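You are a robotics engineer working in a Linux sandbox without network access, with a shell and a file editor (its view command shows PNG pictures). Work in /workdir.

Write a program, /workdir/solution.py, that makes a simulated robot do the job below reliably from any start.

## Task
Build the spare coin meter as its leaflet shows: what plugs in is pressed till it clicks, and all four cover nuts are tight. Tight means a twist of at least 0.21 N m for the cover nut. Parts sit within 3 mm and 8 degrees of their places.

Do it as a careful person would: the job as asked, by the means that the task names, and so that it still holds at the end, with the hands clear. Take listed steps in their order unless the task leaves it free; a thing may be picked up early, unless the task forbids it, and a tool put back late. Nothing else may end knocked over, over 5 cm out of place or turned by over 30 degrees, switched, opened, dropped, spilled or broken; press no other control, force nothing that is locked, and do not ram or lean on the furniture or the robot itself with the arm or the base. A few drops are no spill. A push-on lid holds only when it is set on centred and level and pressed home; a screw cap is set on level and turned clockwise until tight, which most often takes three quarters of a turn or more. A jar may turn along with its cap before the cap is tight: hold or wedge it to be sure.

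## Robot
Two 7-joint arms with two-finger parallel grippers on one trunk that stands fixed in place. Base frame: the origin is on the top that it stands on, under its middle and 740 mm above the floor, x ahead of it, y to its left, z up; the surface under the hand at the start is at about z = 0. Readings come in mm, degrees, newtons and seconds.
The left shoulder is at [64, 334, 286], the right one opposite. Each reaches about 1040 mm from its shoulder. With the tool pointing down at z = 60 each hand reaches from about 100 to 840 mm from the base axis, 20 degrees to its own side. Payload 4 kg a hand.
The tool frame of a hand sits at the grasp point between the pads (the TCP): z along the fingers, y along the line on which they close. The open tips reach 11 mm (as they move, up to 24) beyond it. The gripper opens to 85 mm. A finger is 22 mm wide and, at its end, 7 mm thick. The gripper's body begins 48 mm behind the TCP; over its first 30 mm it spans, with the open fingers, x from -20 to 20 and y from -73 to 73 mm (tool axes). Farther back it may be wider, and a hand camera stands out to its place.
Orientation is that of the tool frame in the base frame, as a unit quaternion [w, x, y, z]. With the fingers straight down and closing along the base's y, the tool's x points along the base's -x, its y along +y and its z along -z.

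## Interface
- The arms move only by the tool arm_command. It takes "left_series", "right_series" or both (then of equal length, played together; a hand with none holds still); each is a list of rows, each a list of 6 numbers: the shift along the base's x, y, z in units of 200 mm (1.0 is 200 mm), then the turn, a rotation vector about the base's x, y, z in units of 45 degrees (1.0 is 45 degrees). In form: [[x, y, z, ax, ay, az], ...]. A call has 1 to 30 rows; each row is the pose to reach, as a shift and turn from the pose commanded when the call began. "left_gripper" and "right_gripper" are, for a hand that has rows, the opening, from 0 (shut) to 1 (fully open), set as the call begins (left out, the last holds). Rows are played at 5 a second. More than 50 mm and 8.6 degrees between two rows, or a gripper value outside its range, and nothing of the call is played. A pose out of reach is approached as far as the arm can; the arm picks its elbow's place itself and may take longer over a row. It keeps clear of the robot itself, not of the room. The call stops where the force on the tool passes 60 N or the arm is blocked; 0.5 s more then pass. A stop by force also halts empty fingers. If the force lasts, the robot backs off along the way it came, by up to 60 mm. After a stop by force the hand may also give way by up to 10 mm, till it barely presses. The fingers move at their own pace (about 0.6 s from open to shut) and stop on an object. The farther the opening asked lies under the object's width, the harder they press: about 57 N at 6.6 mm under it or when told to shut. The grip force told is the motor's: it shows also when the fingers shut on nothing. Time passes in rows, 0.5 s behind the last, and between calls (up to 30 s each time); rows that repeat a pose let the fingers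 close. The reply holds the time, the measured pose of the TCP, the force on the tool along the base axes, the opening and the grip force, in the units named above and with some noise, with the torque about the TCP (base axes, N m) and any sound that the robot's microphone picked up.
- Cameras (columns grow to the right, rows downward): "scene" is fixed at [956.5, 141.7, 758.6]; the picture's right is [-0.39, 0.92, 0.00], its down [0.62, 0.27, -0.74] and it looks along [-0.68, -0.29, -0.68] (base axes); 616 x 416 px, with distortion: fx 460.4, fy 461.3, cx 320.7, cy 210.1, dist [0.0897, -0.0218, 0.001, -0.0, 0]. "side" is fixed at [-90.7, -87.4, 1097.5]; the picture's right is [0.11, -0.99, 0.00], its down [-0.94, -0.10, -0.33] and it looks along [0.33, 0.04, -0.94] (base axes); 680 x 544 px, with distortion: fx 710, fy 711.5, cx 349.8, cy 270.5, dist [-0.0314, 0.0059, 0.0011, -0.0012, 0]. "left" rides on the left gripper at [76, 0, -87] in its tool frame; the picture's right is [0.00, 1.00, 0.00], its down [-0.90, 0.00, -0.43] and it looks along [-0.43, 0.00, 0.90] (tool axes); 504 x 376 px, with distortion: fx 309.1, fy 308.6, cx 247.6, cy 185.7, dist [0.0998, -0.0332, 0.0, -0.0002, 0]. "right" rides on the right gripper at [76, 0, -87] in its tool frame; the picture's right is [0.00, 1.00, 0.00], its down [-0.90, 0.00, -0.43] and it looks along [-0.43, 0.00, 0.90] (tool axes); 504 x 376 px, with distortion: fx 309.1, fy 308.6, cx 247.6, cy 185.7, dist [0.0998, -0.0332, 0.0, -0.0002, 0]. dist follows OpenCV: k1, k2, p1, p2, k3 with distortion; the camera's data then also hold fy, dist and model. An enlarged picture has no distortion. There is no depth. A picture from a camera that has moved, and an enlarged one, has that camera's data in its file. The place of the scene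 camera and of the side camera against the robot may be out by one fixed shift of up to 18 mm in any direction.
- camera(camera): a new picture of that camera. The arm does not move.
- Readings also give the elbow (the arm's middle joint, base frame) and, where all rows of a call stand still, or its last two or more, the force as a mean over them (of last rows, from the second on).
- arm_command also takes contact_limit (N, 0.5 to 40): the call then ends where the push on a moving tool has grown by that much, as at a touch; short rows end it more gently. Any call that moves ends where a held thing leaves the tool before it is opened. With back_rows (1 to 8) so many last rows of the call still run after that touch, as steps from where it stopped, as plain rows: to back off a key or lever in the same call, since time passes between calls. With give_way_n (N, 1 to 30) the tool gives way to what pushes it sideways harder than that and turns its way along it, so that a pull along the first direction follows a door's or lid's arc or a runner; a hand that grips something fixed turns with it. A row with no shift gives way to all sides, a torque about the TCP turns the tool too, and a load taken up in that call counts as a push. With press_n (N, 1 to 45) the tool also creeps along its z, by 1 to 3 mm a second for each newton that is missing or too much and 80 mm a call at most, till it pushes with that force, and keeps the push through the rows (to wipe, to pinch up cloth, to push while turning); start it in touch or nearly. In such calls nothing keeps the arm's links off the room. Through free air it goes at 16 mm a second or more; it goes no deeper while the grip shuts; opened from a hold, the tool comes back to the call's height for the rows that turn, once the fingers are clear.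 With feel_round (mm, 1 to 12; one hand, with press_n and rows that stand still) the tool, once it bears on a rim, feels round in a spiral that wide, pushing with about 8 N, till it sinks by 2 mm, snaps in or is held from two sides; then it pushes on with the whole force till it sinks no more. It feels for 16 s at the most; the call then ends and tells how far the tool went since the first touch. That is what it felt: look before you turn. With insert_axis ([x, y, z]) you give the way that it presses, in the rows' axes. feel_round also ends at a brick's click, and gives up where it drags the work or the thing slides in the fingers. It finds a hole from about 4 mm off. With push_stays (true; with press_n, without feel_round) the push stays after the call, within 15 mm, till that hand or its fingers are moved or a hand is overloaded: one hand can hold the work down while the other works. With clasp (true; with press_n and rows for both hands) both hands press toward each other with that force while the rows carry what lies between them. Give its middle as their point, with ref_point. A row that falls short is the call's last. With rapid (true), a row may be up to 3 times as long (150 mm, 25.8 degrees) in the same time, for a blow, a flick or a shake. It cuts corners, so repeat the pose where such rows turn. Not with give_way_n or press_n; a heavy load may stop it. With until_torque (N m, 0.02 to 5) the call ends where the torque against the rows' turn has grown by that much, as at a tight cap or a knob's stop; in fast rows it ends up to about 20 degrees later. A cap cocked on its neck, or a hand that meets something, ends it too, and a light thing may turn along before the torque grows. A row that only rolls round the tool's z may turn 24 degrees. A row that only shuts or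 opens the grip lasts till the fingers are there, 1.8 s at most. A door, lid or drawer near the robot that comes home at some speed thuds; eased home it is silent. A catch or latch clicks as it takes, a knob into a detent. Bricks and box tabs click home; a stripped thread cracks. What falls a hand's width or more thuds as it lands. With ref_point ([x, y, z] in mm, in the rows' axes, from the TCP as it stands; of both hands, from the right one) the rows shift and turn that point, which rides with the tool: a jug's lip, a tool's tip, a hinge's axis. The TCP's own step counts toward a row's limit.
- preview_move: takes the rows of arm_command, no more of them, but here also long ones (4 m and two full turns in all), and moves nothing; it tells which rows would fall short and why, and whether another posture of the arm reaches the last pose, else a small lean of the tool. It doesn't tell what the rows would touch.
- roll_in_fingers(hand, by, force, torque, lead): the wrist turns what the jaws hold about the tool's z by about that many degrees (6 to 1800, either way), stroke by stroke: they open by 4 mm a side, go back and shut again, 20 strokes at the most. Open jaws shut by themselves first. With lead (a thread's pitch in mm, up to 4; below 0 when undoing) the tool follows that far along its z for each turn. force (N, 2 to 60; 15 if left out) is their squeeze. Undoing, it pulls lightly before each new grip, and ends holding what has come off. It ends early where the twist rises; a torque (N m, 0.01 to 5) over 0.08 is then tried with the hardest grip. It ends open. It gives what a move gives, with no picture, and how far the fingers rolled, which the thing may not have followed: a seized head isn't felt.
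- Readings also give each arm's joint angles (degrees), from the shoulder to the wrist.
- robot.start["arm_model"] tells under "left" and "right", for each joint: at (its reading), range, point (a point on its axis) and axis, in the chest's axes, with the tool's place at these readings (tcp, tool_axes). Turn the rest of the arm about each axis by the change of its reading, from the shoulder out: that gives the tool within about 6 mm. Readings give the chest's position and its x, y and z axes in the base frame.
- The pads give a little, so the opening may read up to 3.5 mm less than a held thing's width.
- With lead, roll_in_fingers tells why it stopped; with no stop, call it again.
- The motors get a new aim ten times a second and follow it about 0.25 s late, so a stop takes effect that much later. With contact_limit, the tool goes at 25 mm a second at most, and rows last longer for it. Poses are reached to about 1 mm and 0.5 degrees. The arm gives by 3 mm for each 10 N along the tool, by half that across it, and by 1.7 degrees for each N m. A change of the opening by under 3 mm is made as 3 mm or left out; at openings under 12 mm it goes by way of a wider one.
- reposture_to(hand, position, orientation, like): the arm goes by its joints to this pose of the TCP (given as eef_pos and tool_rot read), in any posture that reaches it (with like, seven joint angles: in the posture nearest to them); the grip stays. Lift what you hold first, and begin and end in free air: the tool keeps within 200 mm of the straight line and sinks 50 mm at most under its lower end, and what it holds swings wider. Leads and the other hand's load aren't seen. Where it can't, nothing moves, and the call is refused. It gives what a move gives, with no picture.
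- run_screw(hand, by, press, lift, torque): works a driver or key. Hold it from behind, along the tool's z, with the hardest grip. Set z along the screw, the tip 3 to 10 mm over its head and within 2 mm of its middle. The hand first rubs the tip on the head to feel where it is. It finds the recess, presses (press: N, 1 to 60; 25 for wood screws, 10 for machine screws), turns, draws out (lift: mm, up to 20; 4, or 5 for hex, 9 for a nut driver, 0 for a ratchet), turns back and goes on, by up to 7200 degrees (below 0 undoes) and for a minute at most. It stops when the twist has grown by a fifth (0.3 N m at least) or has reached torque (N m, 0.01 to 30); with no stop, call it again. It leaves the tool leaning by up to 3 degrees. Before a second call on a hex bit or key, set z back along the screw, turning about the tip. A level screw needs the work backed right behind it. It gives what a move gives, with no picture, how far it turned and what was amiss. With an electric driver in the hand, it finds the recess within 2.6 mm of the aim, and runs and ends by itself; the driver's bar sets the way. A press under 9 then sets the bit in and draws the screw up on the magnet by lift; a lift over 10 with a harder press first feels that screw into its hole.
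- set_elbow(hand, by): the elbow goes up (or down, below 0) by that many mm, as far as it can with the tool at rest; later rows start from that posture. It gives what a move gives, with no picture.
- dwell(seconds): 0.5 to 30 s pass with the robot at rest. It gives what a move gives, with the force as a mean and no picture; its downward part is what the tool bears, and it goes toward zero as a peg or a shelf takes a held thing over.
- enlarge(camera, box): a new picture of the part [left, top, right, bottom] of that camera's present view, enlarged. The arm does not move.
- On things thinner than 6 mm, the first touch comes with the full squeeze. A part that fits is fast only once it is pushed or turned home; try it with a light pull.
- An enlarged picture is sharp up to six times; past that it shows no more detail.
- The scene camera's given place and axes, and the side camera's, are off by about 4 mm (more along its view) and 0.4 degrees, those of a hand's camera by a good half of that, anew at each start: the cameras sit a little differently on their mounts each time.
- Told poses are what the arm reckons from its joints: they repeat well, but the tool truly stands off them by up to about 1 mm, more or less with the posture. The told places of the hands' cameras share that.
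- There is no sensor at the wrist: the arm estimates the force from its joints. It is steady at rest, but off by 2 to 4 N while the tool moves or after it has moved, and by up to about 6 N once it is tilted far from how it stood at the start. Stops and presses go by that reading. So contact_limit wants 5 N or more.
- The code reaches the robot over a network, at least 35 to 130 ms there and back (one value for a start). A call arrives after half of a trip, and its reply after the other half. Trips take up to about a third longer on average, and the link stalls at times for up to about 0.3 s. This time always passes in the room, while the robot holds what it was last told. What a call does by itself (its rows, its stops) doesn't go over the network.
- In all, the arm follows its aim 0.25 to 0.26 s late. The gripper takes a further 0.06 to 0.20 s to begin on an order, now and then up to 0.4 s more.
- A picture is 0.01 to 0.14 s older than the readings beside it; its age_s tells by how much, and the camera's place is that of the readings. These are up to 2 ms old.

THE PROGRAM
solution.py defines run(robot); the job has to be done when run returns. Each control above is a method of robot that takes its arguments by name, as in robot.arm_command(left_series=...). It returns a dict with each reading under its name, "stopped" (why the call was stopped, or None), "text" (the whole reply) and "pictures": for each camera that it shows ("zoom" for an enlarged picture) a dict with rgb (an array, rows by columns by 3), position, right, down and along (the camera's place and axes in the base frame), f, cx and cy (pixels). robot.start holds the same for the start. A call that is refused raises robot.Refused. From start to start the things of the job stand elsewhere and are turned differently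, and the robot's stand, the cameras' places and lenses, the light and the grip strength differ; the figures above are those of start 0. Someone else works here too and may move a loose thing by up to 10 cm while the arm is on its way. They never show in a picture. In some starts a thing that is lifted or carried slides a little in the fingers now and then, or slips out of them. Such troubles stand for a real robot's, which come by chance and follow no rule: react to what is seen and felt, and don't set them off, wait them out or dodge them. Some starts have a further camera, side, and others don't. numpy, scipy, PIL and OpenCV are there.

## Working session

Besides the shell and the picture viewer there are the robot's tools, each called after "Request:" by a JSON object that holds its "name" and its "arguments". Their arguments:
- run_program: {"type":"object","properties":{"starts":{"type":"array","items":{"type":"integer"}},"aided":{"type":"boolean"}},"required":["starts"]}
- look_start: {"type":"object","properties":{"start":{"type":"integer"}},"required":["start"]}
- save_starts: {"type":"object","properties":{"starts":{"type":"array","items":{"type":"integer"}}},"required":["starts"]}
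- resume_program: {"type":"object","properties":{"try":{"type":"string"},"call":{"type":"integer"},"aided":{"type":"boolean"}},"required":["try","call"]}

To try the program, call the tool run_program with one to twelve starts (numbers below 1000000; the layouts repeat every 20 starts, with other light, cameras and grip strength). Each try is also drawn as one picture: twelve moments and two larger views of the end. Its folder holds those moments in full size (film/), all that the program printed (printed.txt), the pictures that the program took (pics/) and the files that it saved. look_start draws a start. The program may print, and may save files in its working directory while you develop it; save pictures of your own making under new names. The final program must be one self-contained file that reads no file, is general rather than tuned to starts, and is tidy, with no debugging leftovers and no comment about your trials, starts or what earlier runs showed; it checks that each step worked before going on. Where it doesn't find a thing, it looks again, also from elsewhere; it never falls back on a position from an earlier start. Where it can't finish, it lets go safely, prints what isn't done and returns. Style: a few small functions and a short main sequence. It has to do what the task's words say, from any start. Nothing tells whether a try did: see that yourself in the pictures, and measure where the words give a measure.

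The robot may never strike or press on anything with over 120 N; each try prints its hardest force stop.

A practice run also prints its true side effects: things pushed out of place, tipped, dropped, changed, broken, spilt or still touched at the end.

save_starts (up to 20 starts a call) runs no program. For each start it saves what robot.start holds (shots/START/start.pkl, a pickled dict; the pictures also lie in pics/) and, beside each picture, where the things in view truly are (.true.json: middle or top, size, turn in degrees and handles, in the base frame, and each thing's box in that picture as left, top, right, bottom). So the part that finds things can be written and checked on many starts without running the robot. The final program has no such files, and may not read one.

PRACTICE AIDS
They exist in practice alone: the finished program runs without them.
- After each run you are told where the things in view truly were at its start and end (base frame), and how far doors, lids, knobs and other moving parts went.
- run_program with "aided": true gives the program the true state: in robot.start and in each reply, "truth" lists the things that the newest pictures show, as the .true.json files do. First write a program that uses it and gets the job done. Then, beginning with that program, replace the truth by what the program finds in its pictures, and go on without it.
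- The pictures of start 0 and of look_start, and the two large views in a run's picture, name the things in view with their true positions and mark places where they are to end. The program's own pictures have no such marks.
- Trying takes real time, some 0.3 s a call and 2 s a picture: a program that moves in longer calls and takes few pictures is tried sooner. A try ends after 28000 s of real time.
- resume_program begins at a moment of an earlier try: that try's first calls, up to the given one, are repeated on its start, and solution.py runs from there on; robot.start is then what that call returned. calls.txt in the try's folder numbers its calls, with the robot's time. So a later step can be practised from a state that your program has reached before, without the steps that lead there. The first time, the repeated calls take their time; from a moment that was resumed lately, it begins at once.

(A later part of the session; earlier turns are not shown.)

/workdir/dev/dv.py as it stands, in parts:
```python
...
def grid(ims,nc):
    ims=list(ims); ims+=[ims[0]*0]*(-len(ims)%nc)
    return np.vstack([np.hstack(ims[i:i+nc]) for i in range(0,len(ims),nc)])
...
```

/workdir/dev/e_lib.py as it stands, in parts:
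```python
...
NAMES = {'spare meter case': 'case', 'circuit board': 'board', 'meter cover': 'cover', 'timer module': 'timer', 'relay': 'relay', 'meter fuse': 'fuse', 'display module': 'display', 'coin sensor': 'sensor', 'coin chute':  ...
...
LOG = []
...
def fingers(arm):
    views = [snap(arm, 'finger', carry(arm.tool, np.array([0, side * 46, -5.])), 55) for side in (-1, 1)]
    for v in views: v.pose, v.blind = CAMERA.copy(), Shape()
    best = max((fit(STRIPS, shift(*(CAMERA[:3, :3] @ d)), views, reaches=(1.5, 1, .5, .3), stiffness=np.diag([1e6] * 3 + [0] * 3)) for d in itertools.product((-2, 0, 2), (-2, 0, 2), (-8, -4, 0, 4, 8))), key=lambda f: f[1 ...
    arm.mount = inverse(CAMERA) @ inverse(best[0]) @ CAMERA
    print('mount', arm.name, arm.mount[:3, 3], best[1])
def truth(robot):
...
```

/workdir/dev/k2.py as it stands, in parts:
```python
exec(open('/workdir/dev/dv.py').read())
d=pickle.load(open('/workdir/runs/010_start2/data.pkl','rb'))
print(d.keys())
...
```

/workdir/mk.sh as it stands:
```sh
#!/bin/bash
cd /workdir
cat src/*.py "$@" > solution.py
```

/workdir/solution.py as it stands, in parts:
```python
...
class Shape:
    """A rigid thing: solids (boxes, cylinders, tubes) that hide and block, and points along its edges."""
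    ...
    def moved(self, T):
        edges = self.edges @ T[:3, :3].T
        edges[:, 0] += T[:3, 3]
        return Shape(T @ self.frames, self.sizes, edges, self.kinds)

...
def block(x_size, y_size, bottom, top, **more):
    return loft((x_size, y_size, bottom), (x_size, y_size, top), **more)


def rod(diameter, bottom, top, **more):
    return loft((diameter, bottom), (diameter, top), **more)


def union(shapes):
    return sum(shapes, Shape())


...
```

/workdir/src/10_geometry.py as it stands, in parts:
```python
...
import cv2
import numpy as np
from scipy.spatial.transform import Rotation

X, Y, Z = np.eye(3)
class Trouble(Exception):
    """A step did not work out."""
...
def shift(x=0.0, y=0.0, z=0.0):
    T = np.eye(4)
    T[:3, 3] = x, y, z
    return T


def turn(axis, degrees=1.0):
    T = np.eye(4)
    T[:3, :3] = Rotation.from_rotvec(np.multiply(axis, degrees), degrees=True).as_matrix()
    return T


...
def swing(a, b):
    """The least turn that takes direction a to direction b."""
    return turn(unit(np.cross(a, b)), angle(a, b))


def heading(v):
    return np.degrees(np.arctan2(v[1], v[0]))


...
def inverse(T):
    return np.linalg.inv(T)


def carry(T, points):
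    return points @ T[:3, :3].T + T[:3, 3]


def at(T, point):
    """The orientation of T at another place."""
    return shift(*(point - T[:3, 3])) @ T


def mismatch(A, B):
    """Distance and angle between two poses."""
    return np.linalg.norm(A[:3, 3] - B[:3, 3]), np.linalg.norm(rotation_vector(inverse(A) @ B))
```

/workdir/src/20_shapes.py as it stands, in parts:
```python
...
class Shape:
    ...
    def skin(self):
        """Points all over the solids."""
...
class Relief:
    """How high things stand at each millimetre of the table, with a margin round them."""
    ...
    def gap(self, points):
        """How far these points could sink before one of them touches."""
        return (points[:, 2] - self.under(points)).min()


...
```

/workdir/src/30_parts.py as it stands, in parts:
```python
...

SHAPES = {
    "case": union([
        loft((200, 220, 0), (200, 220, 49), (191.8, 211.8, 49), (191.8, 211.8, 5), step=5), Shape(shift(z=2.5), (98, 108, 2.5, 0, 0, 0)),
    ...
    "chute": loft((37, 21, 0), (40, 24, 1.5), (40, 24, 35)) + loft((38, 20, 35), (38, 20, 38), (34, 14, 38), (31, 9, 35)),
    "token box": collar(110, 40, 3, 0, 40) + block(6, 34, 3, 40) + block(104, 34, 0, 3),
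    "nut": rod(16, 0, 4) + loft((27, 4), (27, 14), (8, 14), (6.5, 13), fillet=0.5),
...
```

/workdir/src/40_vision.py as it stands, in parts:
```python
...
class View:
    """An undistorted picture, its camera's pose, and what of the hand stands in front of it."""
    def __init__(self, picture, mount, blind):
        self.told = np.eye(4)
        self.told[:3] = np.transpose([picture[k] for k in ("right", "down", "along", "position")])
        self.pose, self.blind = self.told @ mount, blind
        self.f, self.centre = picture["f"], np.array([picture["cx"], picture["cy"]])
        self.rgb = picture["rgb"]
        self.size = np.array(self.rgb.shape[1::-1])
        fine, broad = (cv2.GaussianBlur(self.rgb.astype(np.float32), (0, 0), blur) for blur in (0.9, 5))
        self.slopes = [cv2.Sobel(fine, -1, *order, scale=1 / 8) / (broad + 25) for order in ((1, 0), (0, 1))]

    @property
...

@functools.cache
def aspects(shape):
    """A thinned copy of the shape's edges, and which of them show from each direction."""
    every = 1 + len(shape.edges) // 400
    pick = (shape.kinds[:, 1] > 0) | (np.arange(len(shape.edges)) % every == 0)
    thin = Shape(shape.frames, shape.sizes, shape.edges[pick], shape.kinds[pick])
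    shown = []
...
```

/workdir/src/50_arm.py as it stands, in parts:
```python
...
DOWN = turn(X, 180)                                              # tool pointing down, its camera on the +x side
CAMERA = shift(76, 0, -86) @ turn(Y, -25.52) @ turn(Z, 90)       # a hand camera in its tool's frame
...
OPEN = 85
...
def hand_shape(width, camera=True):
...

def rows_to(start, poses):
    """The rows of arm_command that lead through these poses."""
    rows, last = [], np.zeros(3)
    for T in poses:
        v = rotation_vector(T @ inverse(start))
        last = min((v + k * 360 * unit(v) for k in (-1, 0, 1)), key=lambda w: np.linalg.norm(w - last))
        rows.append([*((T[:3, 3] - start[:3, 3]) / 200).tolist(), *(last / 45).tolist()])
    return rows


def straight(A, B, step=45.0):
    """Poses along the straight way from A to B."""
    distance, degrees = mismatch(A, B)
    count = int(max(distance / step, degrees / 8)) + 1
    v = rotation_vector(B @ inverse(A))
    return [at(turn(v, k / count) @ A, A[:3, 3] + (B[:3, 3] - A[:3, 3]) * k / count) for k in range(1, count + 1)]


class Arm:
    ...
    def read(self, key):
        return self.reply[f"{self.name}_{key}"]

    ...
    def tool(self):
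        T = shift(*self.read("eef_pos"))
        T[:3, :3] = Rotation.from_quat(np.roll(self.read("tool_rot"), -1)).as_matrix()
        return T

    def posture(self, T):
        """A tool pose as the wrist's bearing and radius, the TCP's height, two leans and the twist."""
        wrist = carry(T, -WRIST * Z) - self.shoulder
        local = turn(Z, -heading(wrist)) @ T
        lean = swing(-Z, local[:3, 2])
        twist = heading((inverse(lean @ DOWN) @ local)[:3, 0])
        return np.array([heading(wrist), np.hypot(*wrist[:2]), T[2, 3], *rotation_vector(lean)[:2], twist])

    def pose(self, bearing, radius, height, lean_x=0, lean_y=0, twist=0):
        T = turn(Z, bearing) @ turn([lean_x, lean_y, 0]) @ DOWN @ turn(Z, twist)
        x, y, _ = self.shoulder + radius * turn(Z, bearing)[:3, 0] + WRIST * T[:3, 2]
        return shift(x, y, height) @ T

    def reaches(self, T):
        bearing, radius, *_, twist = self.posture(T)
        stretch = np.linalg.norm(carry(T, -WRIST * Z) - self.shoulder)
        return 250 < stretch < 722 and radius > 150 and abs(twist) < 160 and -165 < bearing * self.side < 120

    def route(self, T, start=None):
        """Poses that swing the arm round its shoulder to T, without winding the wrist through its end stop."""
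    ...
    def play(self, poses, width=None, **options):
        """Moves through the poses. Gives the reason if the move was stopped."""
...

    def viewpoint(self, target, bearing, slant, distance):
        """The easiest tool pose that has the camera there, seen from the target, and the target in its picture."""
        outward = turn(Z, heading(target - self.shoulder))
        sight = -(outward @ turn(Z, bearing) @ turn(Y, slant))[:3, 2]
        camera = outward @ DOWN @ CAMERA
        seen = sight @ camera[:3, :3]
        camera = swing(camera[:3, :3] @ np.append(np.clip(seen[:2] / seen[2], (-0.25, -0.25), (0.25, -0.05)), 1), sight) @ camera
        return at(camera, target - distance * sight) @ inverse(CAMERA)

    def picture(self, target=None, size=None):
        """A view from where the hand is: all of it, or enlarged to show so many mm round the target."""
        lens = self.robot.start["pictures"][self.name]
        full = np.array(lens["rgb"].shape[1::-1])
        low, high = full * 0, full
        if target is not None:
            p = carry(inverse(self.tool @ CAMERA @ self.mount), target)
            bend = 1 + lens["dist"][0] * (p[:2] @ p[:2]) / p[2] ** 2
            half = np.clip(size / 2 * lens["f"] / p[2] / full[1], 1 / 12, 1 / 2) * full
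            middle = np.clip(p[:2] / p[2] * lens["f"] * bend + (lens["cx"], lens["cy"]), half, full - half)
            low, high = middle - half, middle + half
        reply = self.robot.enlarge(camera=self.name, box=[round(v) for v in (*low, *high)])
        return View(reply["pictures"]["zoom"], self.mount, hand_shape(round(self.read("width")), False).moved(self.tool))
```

View /workdir/dev/m.png

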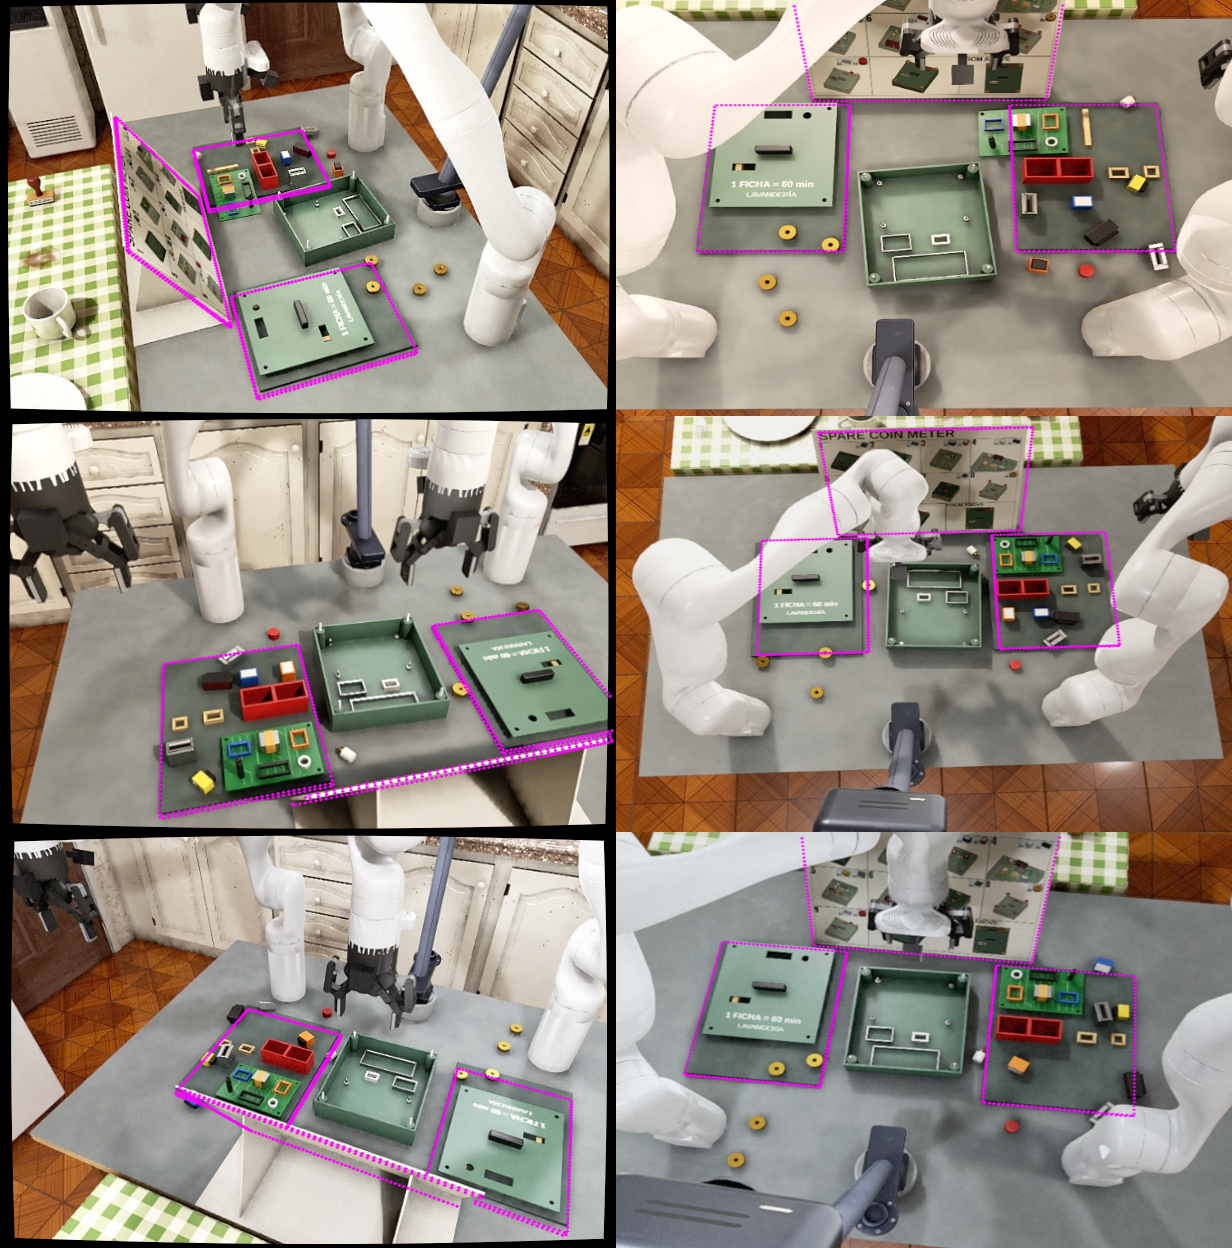

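```bash
cd /workdir && df -h . | tail -1; free -g | head -2; ls runs/010_start2/pics | head -8; cat runs/010_start2/pics/$(ls runs/010_start2/pics | grep json | sed -n 8p); grep -h -i "short\|reach" runs/014_start1/printed.txt | cut -c1-500 | head -8; cat dev/e_t.py
```

```text
/dev/vda        252G  2.0G   80G   3% /
               total        used        free      shared  buff/cache   available
Mem:               3           0           3           0           0           3
000_left.json
000_left.png
000_right.json
000_right.png
000_scene.json
000_scene.png
000_side.json
000_side.png
{"position": [271.3, -631.0, 362.4], "right": [-0.8193, -0.5733, -0.0006], "down": [-0.5078, 0.7254, 0.4646], "along": [-0.266, 0.381, -0.8855], "f": 318.4, "cx": 247.8, "cy": 185.9, "age_s": 0.032}every row is in reach ['stopped', 'text', 'every row is in reach', 'truth', 'pictures']
right hand would fall short: row 2 (row 2: joint 4 at its end (1 is at the shoulder); short by 244.0 mm and 15.0 degrees; no clear posture reaches the last pose from here)
def run(robot):
    L, R = Arm(robot, 'left'), Arm(robot, 'right')
    def timed(what, f):
        t, s = time.time(), R.reply['time_s']; r = f()
        if isinstance(r, dict) and 'right_eef_pos' in r: R.reply = r
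        print(what, 'real', round(time.time() - t, 2), 'sim', round(R.reply['time_s'] - s, 2), R.tool[:3, 3], R.read('joint angles'), list(R.reply['pictures']), [l[:200] for l in R.reply['text'].split('\n') if not l.startswith(('left_', 'right_', 'chest', 'time_s'))])
        return r
    def repo(T):
        b, *_, tw = R.posture(T)
        return robot.reposture_to(hand='right', position=T[:3, 3].tolist(), orientation=np.roll(Rotation.from_matrix(T[:3, :3]).as_quat(), 1).tolist(), like=[b, 30, 0, 100, 0, 50, -tw])
    timed('repo', lambda: repo(R.pose(0, 400, 250)))
    timed('repo', lambda: repo(R.pose(30, 450, 200, twist=90)))
    timed('repo', lambda: repo(R.pose(0, 400, 250, twist=-120)))
    timed('repo', lambda: repo(R.pose(0, 400, 250, twist=178)))
    timed('repo', lambda: repo(R.pose(0, 400, 250, 45, 0, twist=90)))
    timed('repo', lambda: repo(R.pose(0, 400, 250)))
    timed('rows', lambda: R.play(R.route(R.pose(30, 450, 200, twist=90))))
    timed('rows', lambda: R.play(R.route(R.pose(0, 400, 250, twist=-120))))
    timed('rapid', lambda: R.play(R.route(R.pose(30, 450, 200, twist=90))[::-1][::2][::-1], rapid=True))
    timed('rapid', lambda: R.play(R.route(R.pose(0, 400, 250, twist=-120))[::-1][::3][::-1], rapid=True))
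    timed('one', lambda: R.play([R.tool]))
    timed('30 still', lambda: R.play([R.tool] * 30))
    timed('spin', lambda: R.play([R.tool @ turn(Z, 23 * k) for k in range(1, 13)]))
    timed('enlarge', lambda: R.picture())
    timed('enlarge', lambda: R.picture(R.tool[:3, 3], 50))
    timed('camera', lambda: robot.camera(camera='right'))
    timed('dwell', lambda: robot.dwell(seconds=10))
    r = timed('preview', lambda: robot.preview_move(right_series=rows_to(R.tool, R.route(R.pose(100, 250, 200)))[-30:])); print(r['text'], list(r))
    r = timed('preview', lambda: robot.preview_move(right_series=rows_to(R.tool, [R.pose(0, 400, 250), R.pose(40, 900, 250)]))); print(r['text'])
    t = time.time(); x = sum(i * i for i in range(10 ** 7)); print('cpu', time.time() - t)
```

```bash
cd /workdir && python3 - <<'E'
s=open('src/30_parts.py').read()
s=s.replace('''SHAPES = {
''','''LEAFLET = union(block(15, 420, -3, 0, x=x, step=20) for x in np.arange(7.5, 300, 15)).moved(shift(137) @ turn(Y, -62))
ROBOT = union([rod(96, 0, 300, x=60, y=330), rod(96, 0, 300, x=60, y=-330), rod(100, 0, 400), block(100, 60, 0, 110, x=50)])

SHAPES = {
    "bench": block(313, 240, 0, 9, x=-33.5, y=260, step=5) + block(313, 260, 0, 9, x=-35, y=-275, step=5) + Shape(LEAFLET.frames, LEAFLET.sizes),
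''')
open('src/30_parts.py','w').write(s)
s=open('src/40_vision.py').read()
s=s.replace('''        fine, broad = (cv2.GaussianBlur(self.rgb.astype(np.float32), (0, 0), blur) for blur in (0.9, 5))
        self.slopes = [cv2.Sobel(fine, -1, *order, scale=1 / 8) / (broad + 25) for order in ((1, 0), (0, 1))]
''','''
    @functools.cached_property
    def slopes(self):
        fine, broad = (cv2.GaussianBlur(self.rgb.astype(np.float32), (0, 0), blur) for blur in (0.9, 5))
        return [cv2.Sobel(fine, -1, *order, scale=1 / 8) / (broad + 25) for order in ((1, 0), (0, 1))]
''')
open('src/40_vision.py','w').write(s)
s=open('src/50_arm.py').read()
s=s.replace('''def rows_to(''','''@functools.cache
def hand_skin(width):
    return hand_shape(width).skin()


def rows_to(''')
a=s.index('    def viewpoint(self'); b=s.index('    def picture(')
s=s[:a]+'''    def way_to(self, T, room, load):
        """Poses that lead to T, well over everything in the room."""
        body = np.vstack([hand_skin(OPEN), *(shape.skin() for shape in load)])
        way = [self.tool, *self.route(T)]
        lifts = maximum_filter1d([max(0, 15 - room.gap(carry(P, body))) for P in way], 3)
        way = [self.tool, *(shift(z=lift) @ P for lift, P in zip(lifts, way)), T]
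        return [P for A, B in zip(way, way[1:]) if max(mismatch(A, B)) > 0.1 for P in straight(A, B)] + [T]

    def can_follow(self, poses):
        rows = rows_to(self.tool, poses[::-1 - len(poses) // 30][::-1])
        return "fall short" not in self.robot.preview_move(**{f"{self.name}_series": rows})["text"]

    def unwind(self):
        """Rises and brings the arm back into its plain posture."""
        self.play(straight(self.tool, shift(z=max(0, 380 - self.tool[2, 3])) @ self.tool))
        bearing = np.clip(self.posture(self.tool)[0], -60, 60)
        T = self.pose(bearing, 330, 380)
        self.reply = self.robot.reposture_to(hand=self.name, position=T[:3, 3].tolist(), like=[-self.side * bearing, 20, 0, 80, 0, 80, 0],
                                             orientation=np.roll(Rotation.from_matrix(T[:3, :3]).as_quat(), 1).tolist())

    def travel(self, T, room, *load):
        way = self.way_to(T, room, load)
        if not self.can_follow(way):
            print("UNWIND", self.name, self.posture(T).round(), self.read("joint angles"))
            self.unwind()
            way = self.way_to(T, room, load)
            if not self.can_follow(way):
                raise Trouble(f"the {self.name} arm cannot get there")
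        stopped = self.play(way)
        if stopped:
            raise Trouble(stopped)

    def viewpoint(self, target, bearing, slant, distance):
        """The easiest tool pose that has the camera there, seen from the target, and the target in its picture."""
        outward = turn(Z, heading(target - self.shoulder))
        sight = -(outward @ turn(Z, bearing) @ turn(Y, slant))[:3, 2]
        camera = outward @ DOWN @ CAMERA
        seen = sight @ camera[:3, :3]
        camera = swing(camera[:3, :3] @ np.append(np.clip(seen[:2] / seen[2], (-0.45, -0.3), (0.45, 0)), 1), sight) @ camera
        return at(camera, target - distance * sight) @ inverse(CAMERA)

    def viewpoints(self, target, distance, room, bearings=(-100, 0, 100)):
        """Free tool poses that show the target from about these bearings."""
        for bearing in bearings:
            for farther, outer in sorted(itertools.product(range(9), range(-2, 6)), key=lambda pair: pair[0] + abs(pair[1])):
                T = self.viewpoint(target, bearing * (1 - outer / 8), (28 if bearing else 20) + 4 * outer, distance + 20 * farther)
                if self.reaches(T) and room.gap(carry(T, hand_skin(OPEN))) > 15:
                    yield T
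                    break

'''+s[b:]
open('src/50_arm.py','w').write(s)
s=open('src/10_geometry.py').read()
s=s.replace('import numpy as np\n','import numpy as np\nfrom scipy.ndimage import maximum_filter1d\n').rstrip('\n')+'\n'
open('src/10_geometry.py','w').write(s)
E
cat > dev/e_d2.py <<'E'
def note(arm, key, v):
    ok, png = cv2.imencode('.png', v.rgb)
    LOG.append((key, dict(png=png, f=v.f, cx=v.centre[0], cy=v.centre[1], right=v.told[:3,0], down=v.told[:3,1], along=v.told[:3,2], position=v.told[:3,3], tool=arm.tool, width=arm.read('width'), hand=arm.name, mount=arm.mount)))
def snap(arm, key, *a):
    v = arm.picture(*a); note(arm, key, v); return v
def run(robot):
    t0 = time.time()
    L, R = Arm(robot, 'left'), Arm(robot, 'right')
    seen = {}
    def learn(reply):
        for t in reply['truth']:
            if t['name'] in NAMES and not any(k[0] == NAMES[t['name']] and np.linalg.norm(np.subtract(k[1:], t['centre'])) < 5 for k in seen): seen[(NAMES[t['name']], *t['centre'])] = t
    learn(robot.start)
    high = Relief(block(3000, 3000, 0, 230), 0)
    try:
        for arm in (L, R):
            arm.play(straight(arm.tool, shift(z=max(1, 330 - arm.tool[2, 3])) @ arm.tool))
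        L.travel(L.pose(65, 300, 340), high)
        for arm in (R, L):
            for k, bearing in enumerate((65, 35, 5, -25, -55, -85)):
                T = turn(Z, bearing * arm.side) @ shift(380, 0, 430) @ turn(Y, -17.5) @ DOWN @ shift(-76, 0, 86)
                arm.travel(shift(*arm.shoulder[:2]) @ T, high); arm.play([shift(*arm.shoulder[:2]) @ T])
                if k == 2: fingers(arm)
                snap(arm, 'survey')
                for box in ((0, 0, 262, 196), (242, 0, 504, 196), (0, 180, 262, 376), (242, 180, 504, 376)):
                    r = robot.enlarge(camera=arm.name, box=list(box)); learn(r)
                    note(arm, 'tile', View(r['pictures']['zoom'], arm.mount, Shape()))
            if arm is R: R.travel(R.pose(-65, 300, 340), high)
        c = [k for k in seen if k[0] == 'cover'][0]
        room = Relief(SHAPES['bench'].moved(shift(c[1], c[2] - 260)) + block(3000, 3000, 0, 65), 15)
        for arm in (L, R):
            for k in sorted(seen, key=lambda k: heading(np.subtract(k[1:], arm.shoulder)) * arm.side):
                if (k[0] in ('nut', 'cover', 'case')) != (arm is L): continue
                P = np.array(k[1:]); size = dict(case=300, cover=300, board=190).get(k[0], 150 if k[0] == 'token box' else 100)
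                for T in arm.viewpoints(P, 240 if size < 200 else 320, room):
                    try:
                        arm.travel(T, room); arm.play([T]); snap(arm, k, P, size)
                    except Trouble as e: print(k, e, arm.posture(T).round())
            arm.travel(arm.pose(65 * arm.side, 300, 340), room)
    finally:
        pickle.dump((list(seen.values()), LOG), open('data.pkl', 'wb'))
    print('real', time.time() - t0, len(seen))
E
./mk.sh dev/e_lib.py dev/e_d2.py; python3 -c "
exec(open('solution.py').read())
import time; t=time.time(); r=Relief(union(SHAPES.values()),15); print(time.time()-t, len(hand_skin(85)))
t=time.time(); r=Relief(union(SHAPES.values()),2); print(time.time()-t)
T=shift(380, 0, 430) @ turn(Y, -17.5) @ DOWN @ shift(-76, 0, 86); print(T, T@CAMERA, carry(T,-310*Z))
"
```

```text
0.03464198112487793 5298
0.020990371704101562
[[  0.95  -0.     0.3  333.38]
 [  0.    -1.    -0.    -0.  ]
 [  0.3    0.    -0.95 325.13]
 [  0.     0.     0.     1.  ]] [[  0.    -0.99  -0.14 380.  ]
 [ -1.    -0.    -0.     0.  ]
 [  0.     0.14  -0.99 430.  ]
 [  0.     0.     0.     1.  ]] [240.16   0.   620.78]
```

Request:
{"name": "run_program", "arguments": {"starts": [40,47], "aided": true}}

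```text
start 40: the program ran to its end; ended at 240 s after 305 calls; force stops 0; side effects: none; picture: runs/016_start40/film.png
truly, at the start (base frame, mm): spare meter case middle [308.0, 1.0, 34.0], turned -89.0 degrees; circuit board middle [411.0, -228.0, 43.0], turned -90.0 degrees; coin chute middle [362.0, -335.0, 28.0], turned 13.0 degrees; token box middle [312.0, -208.0, 29.0], turned -90.0 degrees; meter cover middle [353.0, 260.0, 32.0], turned -90.0 degrees; relay middle [239.0, -198.0, 21.0], turned -23.0 degrees; timer module middle [486.0, -339.0, 14.0], turned -104.0 degrees; display module middle [218.0, -398.0, 20.0], turned -170.0 degrees; meter fuse middle [253.0, -129.0, 9.0], turned 72.0 degrees; coin sensor middle [376.0, -372.0, 17.0], turned 1.0 degrees; cover nut middle [-4.0, 250.0, 7.0], turned -128.0 degrees; cover nut middle [71.0, 230.0, 7.0], turned 3.0 degrees; cover nut middle [183.0, 216.0, 16.0], turned -136.0 degrees; cover nut middle [208.0, 154.0, 16.0], turned -136.0 degrees; start button cap middle [112.0, -196.0, 8.0], turned -55.0 degrees; coin mouthpiece middle [156.0, -346.0, 16.0], turned -36.0 degrees
truly, at the end (base frame, mm): spare meter case middle [308.0, 1.0, 34.0], turned -89.0 degrees; circuit board middle [411.0, -228.0, 43.0], turned -90.0 degrees; coin chute middle [362.0, -335.0, 28.0], turned 13.0 degrees; token box middle [312.0, -208.0, 29.0], turned -90.0 degrees; meter cover middle [353.0, 260.0, 32.0], turned -90.0 degrees; relay middle [239.0, -198.0, 21.0], turned -23.0 degrees; timer module middle [486.0, -339.0, 14.0], turned -104.0 degrees; display module middle [218.0, -398.0, 20.0], turned -170.0 degrees; meter fuse middle [253.0, -129.0, 9.0], turned 72.0 degrees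; coin sensor middle [376.0, -372.0, 17.0], turned 1.0 degrees; cover nut middle [-4.0, 250.0, 7.0], turned -128.0 degrees; cover nut middle [71.0, 230.0, 7.0], turned 3.0 degrees; cover nut middle [183.0, 216.0, 16.0], turned -136.0 degrees; cover nut middle [208.0, 154.0, 16.0], turned -136.0 degrees; start button cap middle [112.0, -196.0, 8.0], turned -55.0 degrees; coin mouthpiece middle [156.0, -346.0, 16.0], turned -36.0 degrees
mount right [-0.95  2.08  1.86] 0.8852918523069484
mount left [0.47 0.89 0.13] 0.8803901481582863
UNWIND left [-160.  258.  101.   -2.   14.  -35.] [60.4, -8.8, -19.9, 113.2, -5.2, 57.5, 6.8]
('nut', -4.0, 250.0, 7.0) the left arm cannot get there [-160.  258.  101.   -2.   14.  -35.]
real 221.94016981124878 16

start 47: the program ran to its end; ended at 227 s after 304 calls; force stops 0; side effects: none; picture: runs/016_start47/film.png
truly, at the start (base frame, mm): spare meter case middle [256.0, -42.0, 34.0], turned -85.0 degrees; circuit board middle [452.0, -204.0, 38.0], turned 89.0 degrees; coin chute middle [291.0, -208.0, 28.0], turned 179.0 degrees; token box middle [362.0, -258.0, 29.0], turned -90.0 degrees; meter cover middle [403.0, 210.0, 32.0], turned -90.0 degrees; relay middle [178.0, -221.0, 15.0], turned 170.0 degrees; timer module middle [297.0, -295.0, 24.0], turned -90.0 degrees; display module middle [238.0, -326.0, 20.0], turned 128.0 degrees; meter fuse middle [517.0, -394.0, 18.0], turned 39.0 degrees; coin sensor middle [337.0, -394.0, 17.0], turned 148.0 degrees; cover nut middle [82.0, 172.0, 7.0], turned -77.0 degrees; cover nut middle [149.0, 208.0, 7.0], turned 179.0 degrees; cover nut middle [243.0, 180.0, 16.0], turned -90.0 degrees; cover nut middle [218.0, 110.0, 16.0], turned 85.0 degrees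; start button cap middle [169.0, -298.0, 8.0], turned 121.0 degrees; coin mouthpiece middle [195.0, -411.0, 13.0], turned -168.0 degrees
truly, at the end (base frame, mm): spare meter case middle [256.0, -42.0, 34.0], turned -85.0 degrees; circuit board middle [452.0, -204.0, 38.0], turned 89.0 degrees; coin chute middle [291.0, -208.0, 28.0], turned 179.0 degrees; token box middle [362.0, -258.0, 29.0], turned -90.0 degrees; meter cover middle [403.0, 210.0, 32.0], turned -90.0 degrees; relay middle [178.0, -221.0, 15.0], turned 170.0 degrees; timer module middle [297.0, -295.0, 24.0], turned -90.0 degrees; display module middle [238.0, -326.0, 20.0], turned 128.0 degrees; meter fuse middle [517.0, -394.0, 18.0], turned 39.0 degrees; coin sensor middle [337.0, -394.0, 17.0], turned 148.0 degrees; cover nut middle [82.0, 172.0, 7.0], turned -77.0 degrees; cover nut middle [149.0, 208.0, 7.0], turned 179.0 degrees; cover nut middle [243.0, 180.0, 16.0], turned -90.0 degrees; cover nut middle [218.0, 110.0, 16.0], turned 85.0 degrees; start button cap middle [169.0, -298.0, 8.0], turned 121.0 degrees; coin mouthpiece middle [195.0, -411.0, 13.0], turned -168.0 degrees
mount right [ 0.02  1.58 -1.89] 0.8861098843776435
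mount left [-1.27 -1.24  1.29] 0.8500617304755095
real 217.10204005241394 16
```

```bash
cd /workdir && cat >> dev/dv.py <<'E'
NAMES = {'spare meter case': 'case', 'circuit board': 'board', 'meter cover': 'cover', 'timer module': 'timer', 'relay': 'relay', 'meter fuse': 'fuse', 'display module': 'display', 'coin sensor': 'sensor', 'coin chute': 'chute', 'token box': 'token box', 'cover nut': 'nut', 'coin mouthpiece': 'mouthpiece', 'start button cap': 'cap'}
def mkview(p):
    if 'rgb' not in p: p=dict(p,rgb=cv2.imdecode(p['png'],1))
    v=View(p,p['mount'],hand_shape(round(p['width']),False).moved(p['tool'])); v.hand=p['hand']; v.tool=p['tool']
    return v
def load(s):
    f=sorted(glob.glob(f'/workdir/runs/*_start{s}/data.pkl'))[-1]
    truth,log=pickle.load(open(f,'rb'))
    D={}; mounts={p['hand']:p['mount'] for k,p in log}
    for k,p in log: D.setdefault(k,[]).append(dict(p,mount=mounts[p['hand']]))
    return truth,D
def bgr(v,g=0.7): return (255*(v.rgb[:,:,::-1]/255.)**g).astype('u1')
E
python3 - <<'E'
exec(open('/workdir/dev/dv.py').read())
t,D=load(47)
cv2.imwrite('/workdir/dev/m.png',cv2.resize(grid([bgr(mkview(p),1) for p in D['survey']],4),None,fx=.75,fy=.75,interpolation=cv2.INTER_AREA))
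ims=[bgr(mkview(p),1) for k in D if isinstance(k,tuple) for p in D[k]]
cv2.imwrite('/workdir/dev/m2.png',cv2.resize(grid(ims,6),None,fx=.5,fy=.5,interpolation=cv2.INTER_AREA))
E
```

```text
(no output)
```

View /workdir/dev/m.png

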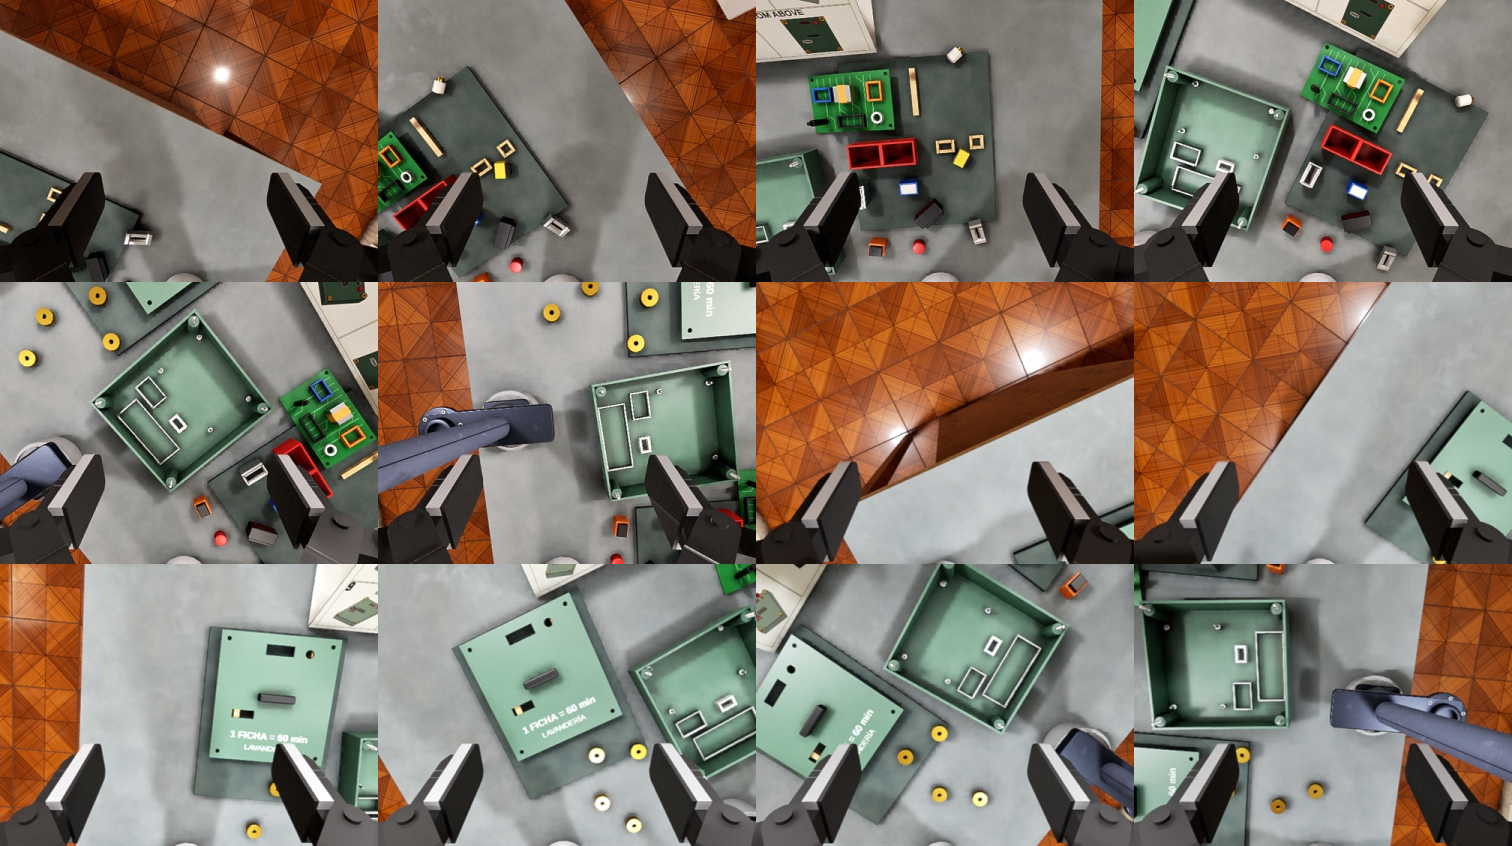

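View /workdir/dev/m2.png

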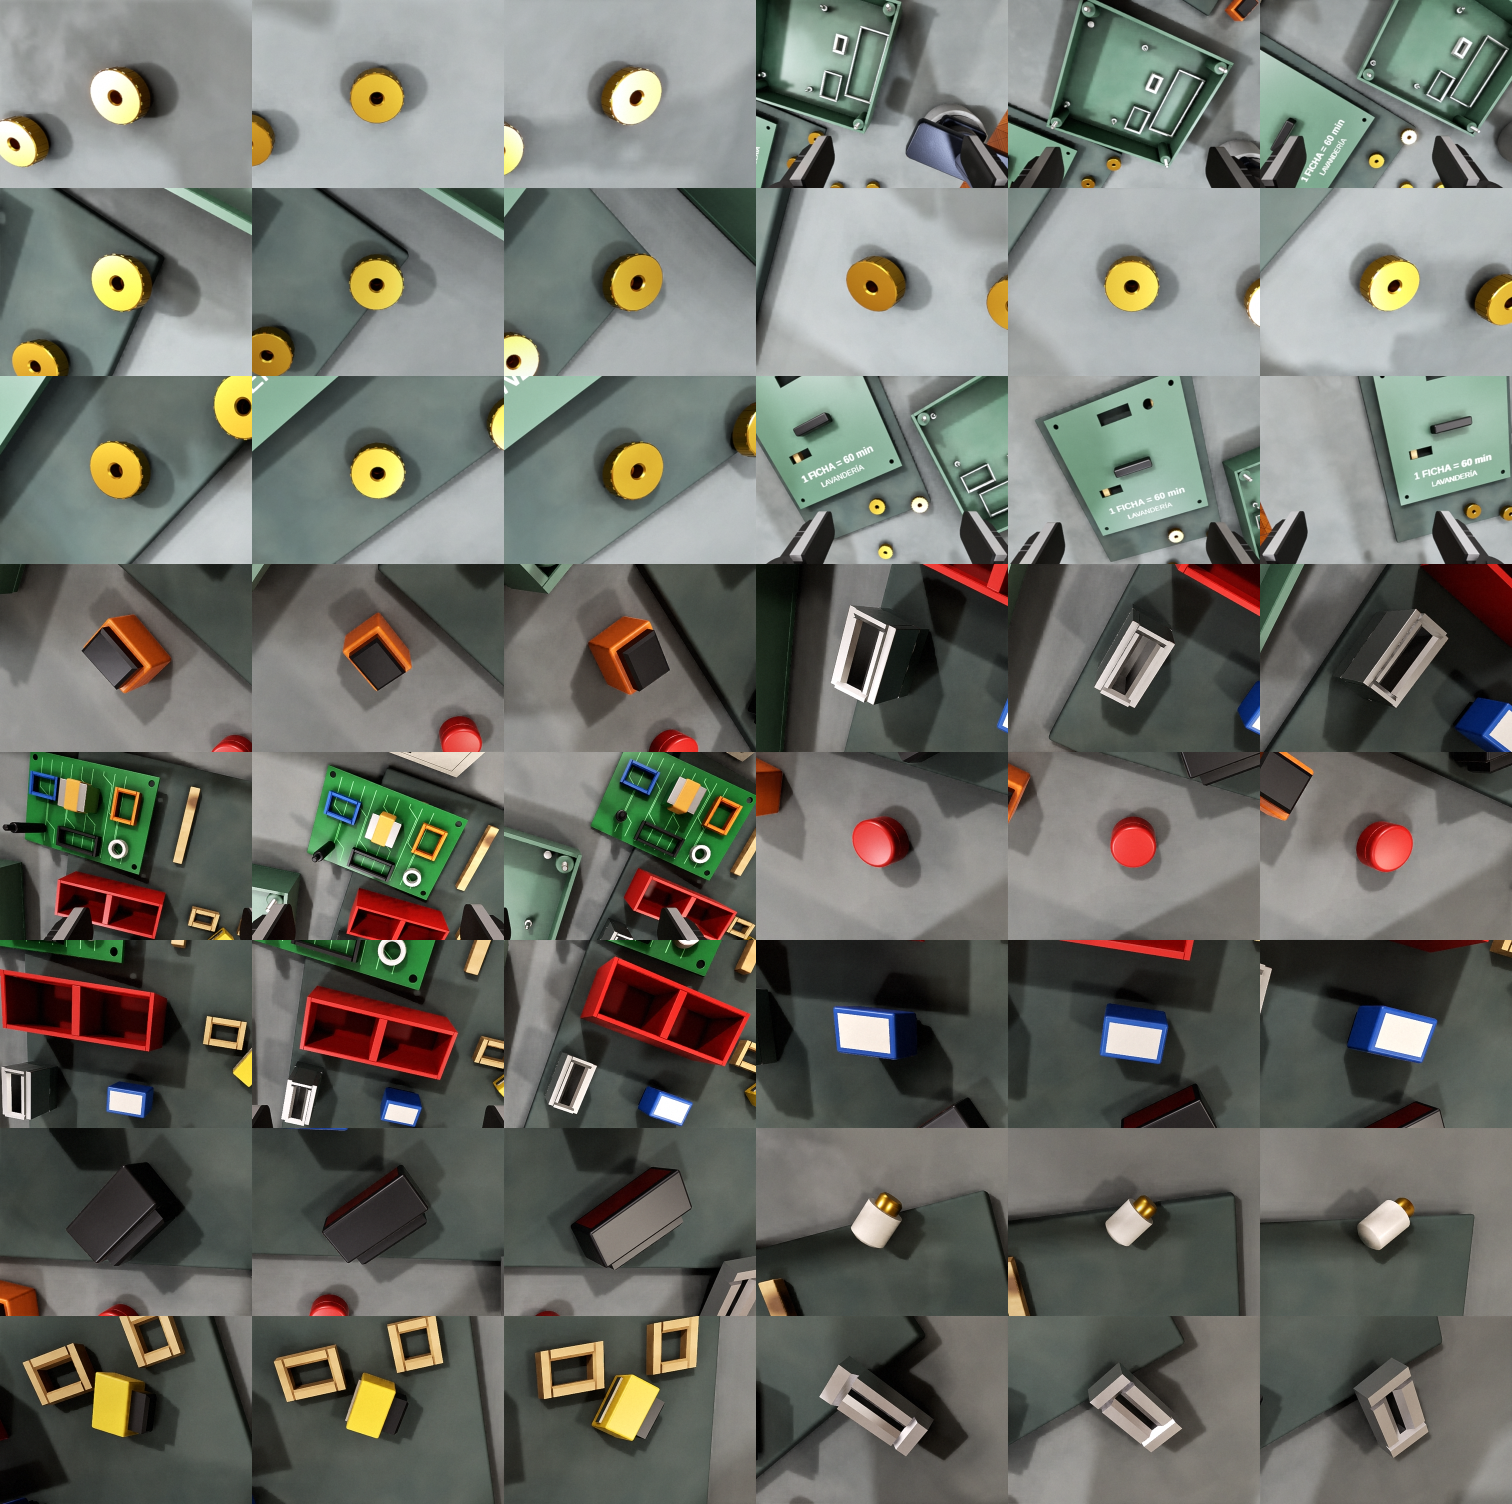

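```bash
cd /workdir && python3 - <<'E'
s=open('src/50_arm.py').read()
s=s.replace("-165 < bearing * self.side < 120","-88 < bearing * self.side < 120")
a=s.index('    def viewpoint(self'); b=s.index('    def picture(')
s=s[:a]+'''    def viewpoint(self, target, bearing, slant, distance, leeway):
        """The easiest tool pose that has the camera there, seen from the target, and the target in its picture."""
        outward = turn(Z, self.side * max(-65, self.side * heading(target - self.shoulder)))
        sight = -(outward @ turn(Z, bearing) @ turn(Y, slant))[:3, 2]
        camera = outward @ DOWN @ CAMERA
        seen = sight @ camera[:3, :3]
        seen = np.append(np.clip(seen[:2] / seen[2], (-leeway, -0.7 * leeway), (leeway, -0.05)), 1)
        return at(swing(camera[:3, :3] @ seen, sight) @ camera, target - distance * sight) @ inverse(CAMERA)

    def viewpoints(self, target, size, room, bearings=(-100, 0, 100)):
        """Free tool poses that show so many mm round the target from about these bearings."""
        distance = 190 + 0.45 * size
        for bearing in bearings:
            for farther, outer in sorted(itertools.product(range(9), range(-2, 6)), key=lambda pair: pair[0] + abs(pair[1])):
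                T = self.viewpoint(target, bearing * (1 - outer / 8), (28 if bearing else 20) + 4 * outer, distance + 20 * farther,
                                   0.6 - size / 2 / distance)
                if self.reaches(T) and room.gap(carry(T, hand_skin(OPEN))) > 15:
                    yield T
                    break

'''+s[b:]
open('src/50_arm.py','w').write(s)
s=open('dev/e_d2.py').read()
s=s.replace("for k, bearing in enumerate((65, 35, 5, -25, -55, -85)):","for k, (bearing, radius, lean) in enumerate(((65, 250, -3), (25, 280, 3), (5, 420, 22), (-25, 430, 22), (-50, 400, 15), (-35, 250, -3), (-85, 250, -3))):")
s=s.replace("shift(380, 0, 430) @ turn(Y, -17.5)","shift(radius, 0, 430) @ turn(Y, -lean)")
s=s.replace("arm.viewpoints(P, 240 if size < 200 else 320, room)","arm.viewpoints(P, size, room)")
s=s.replace("    print('real', time.time() - t0, len(seen))","    if len(seen) != 16: print(len(seen))")
open('dev/e_d2.py','w').write(s)
s=open('dev/e_lib.py').read()
s=s.replace("    print('mount', arm.name, arm.mount[:3, 3], best[1])","    if best[1] < .8: print('mount', arm.name, arm.mount[:3, 3], best[1])")
open('dev/e_lib.py','w').write(s)
E
./mk.sh dev/e_lib.py dev/e_d2.py
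```

```text
(no output)
```

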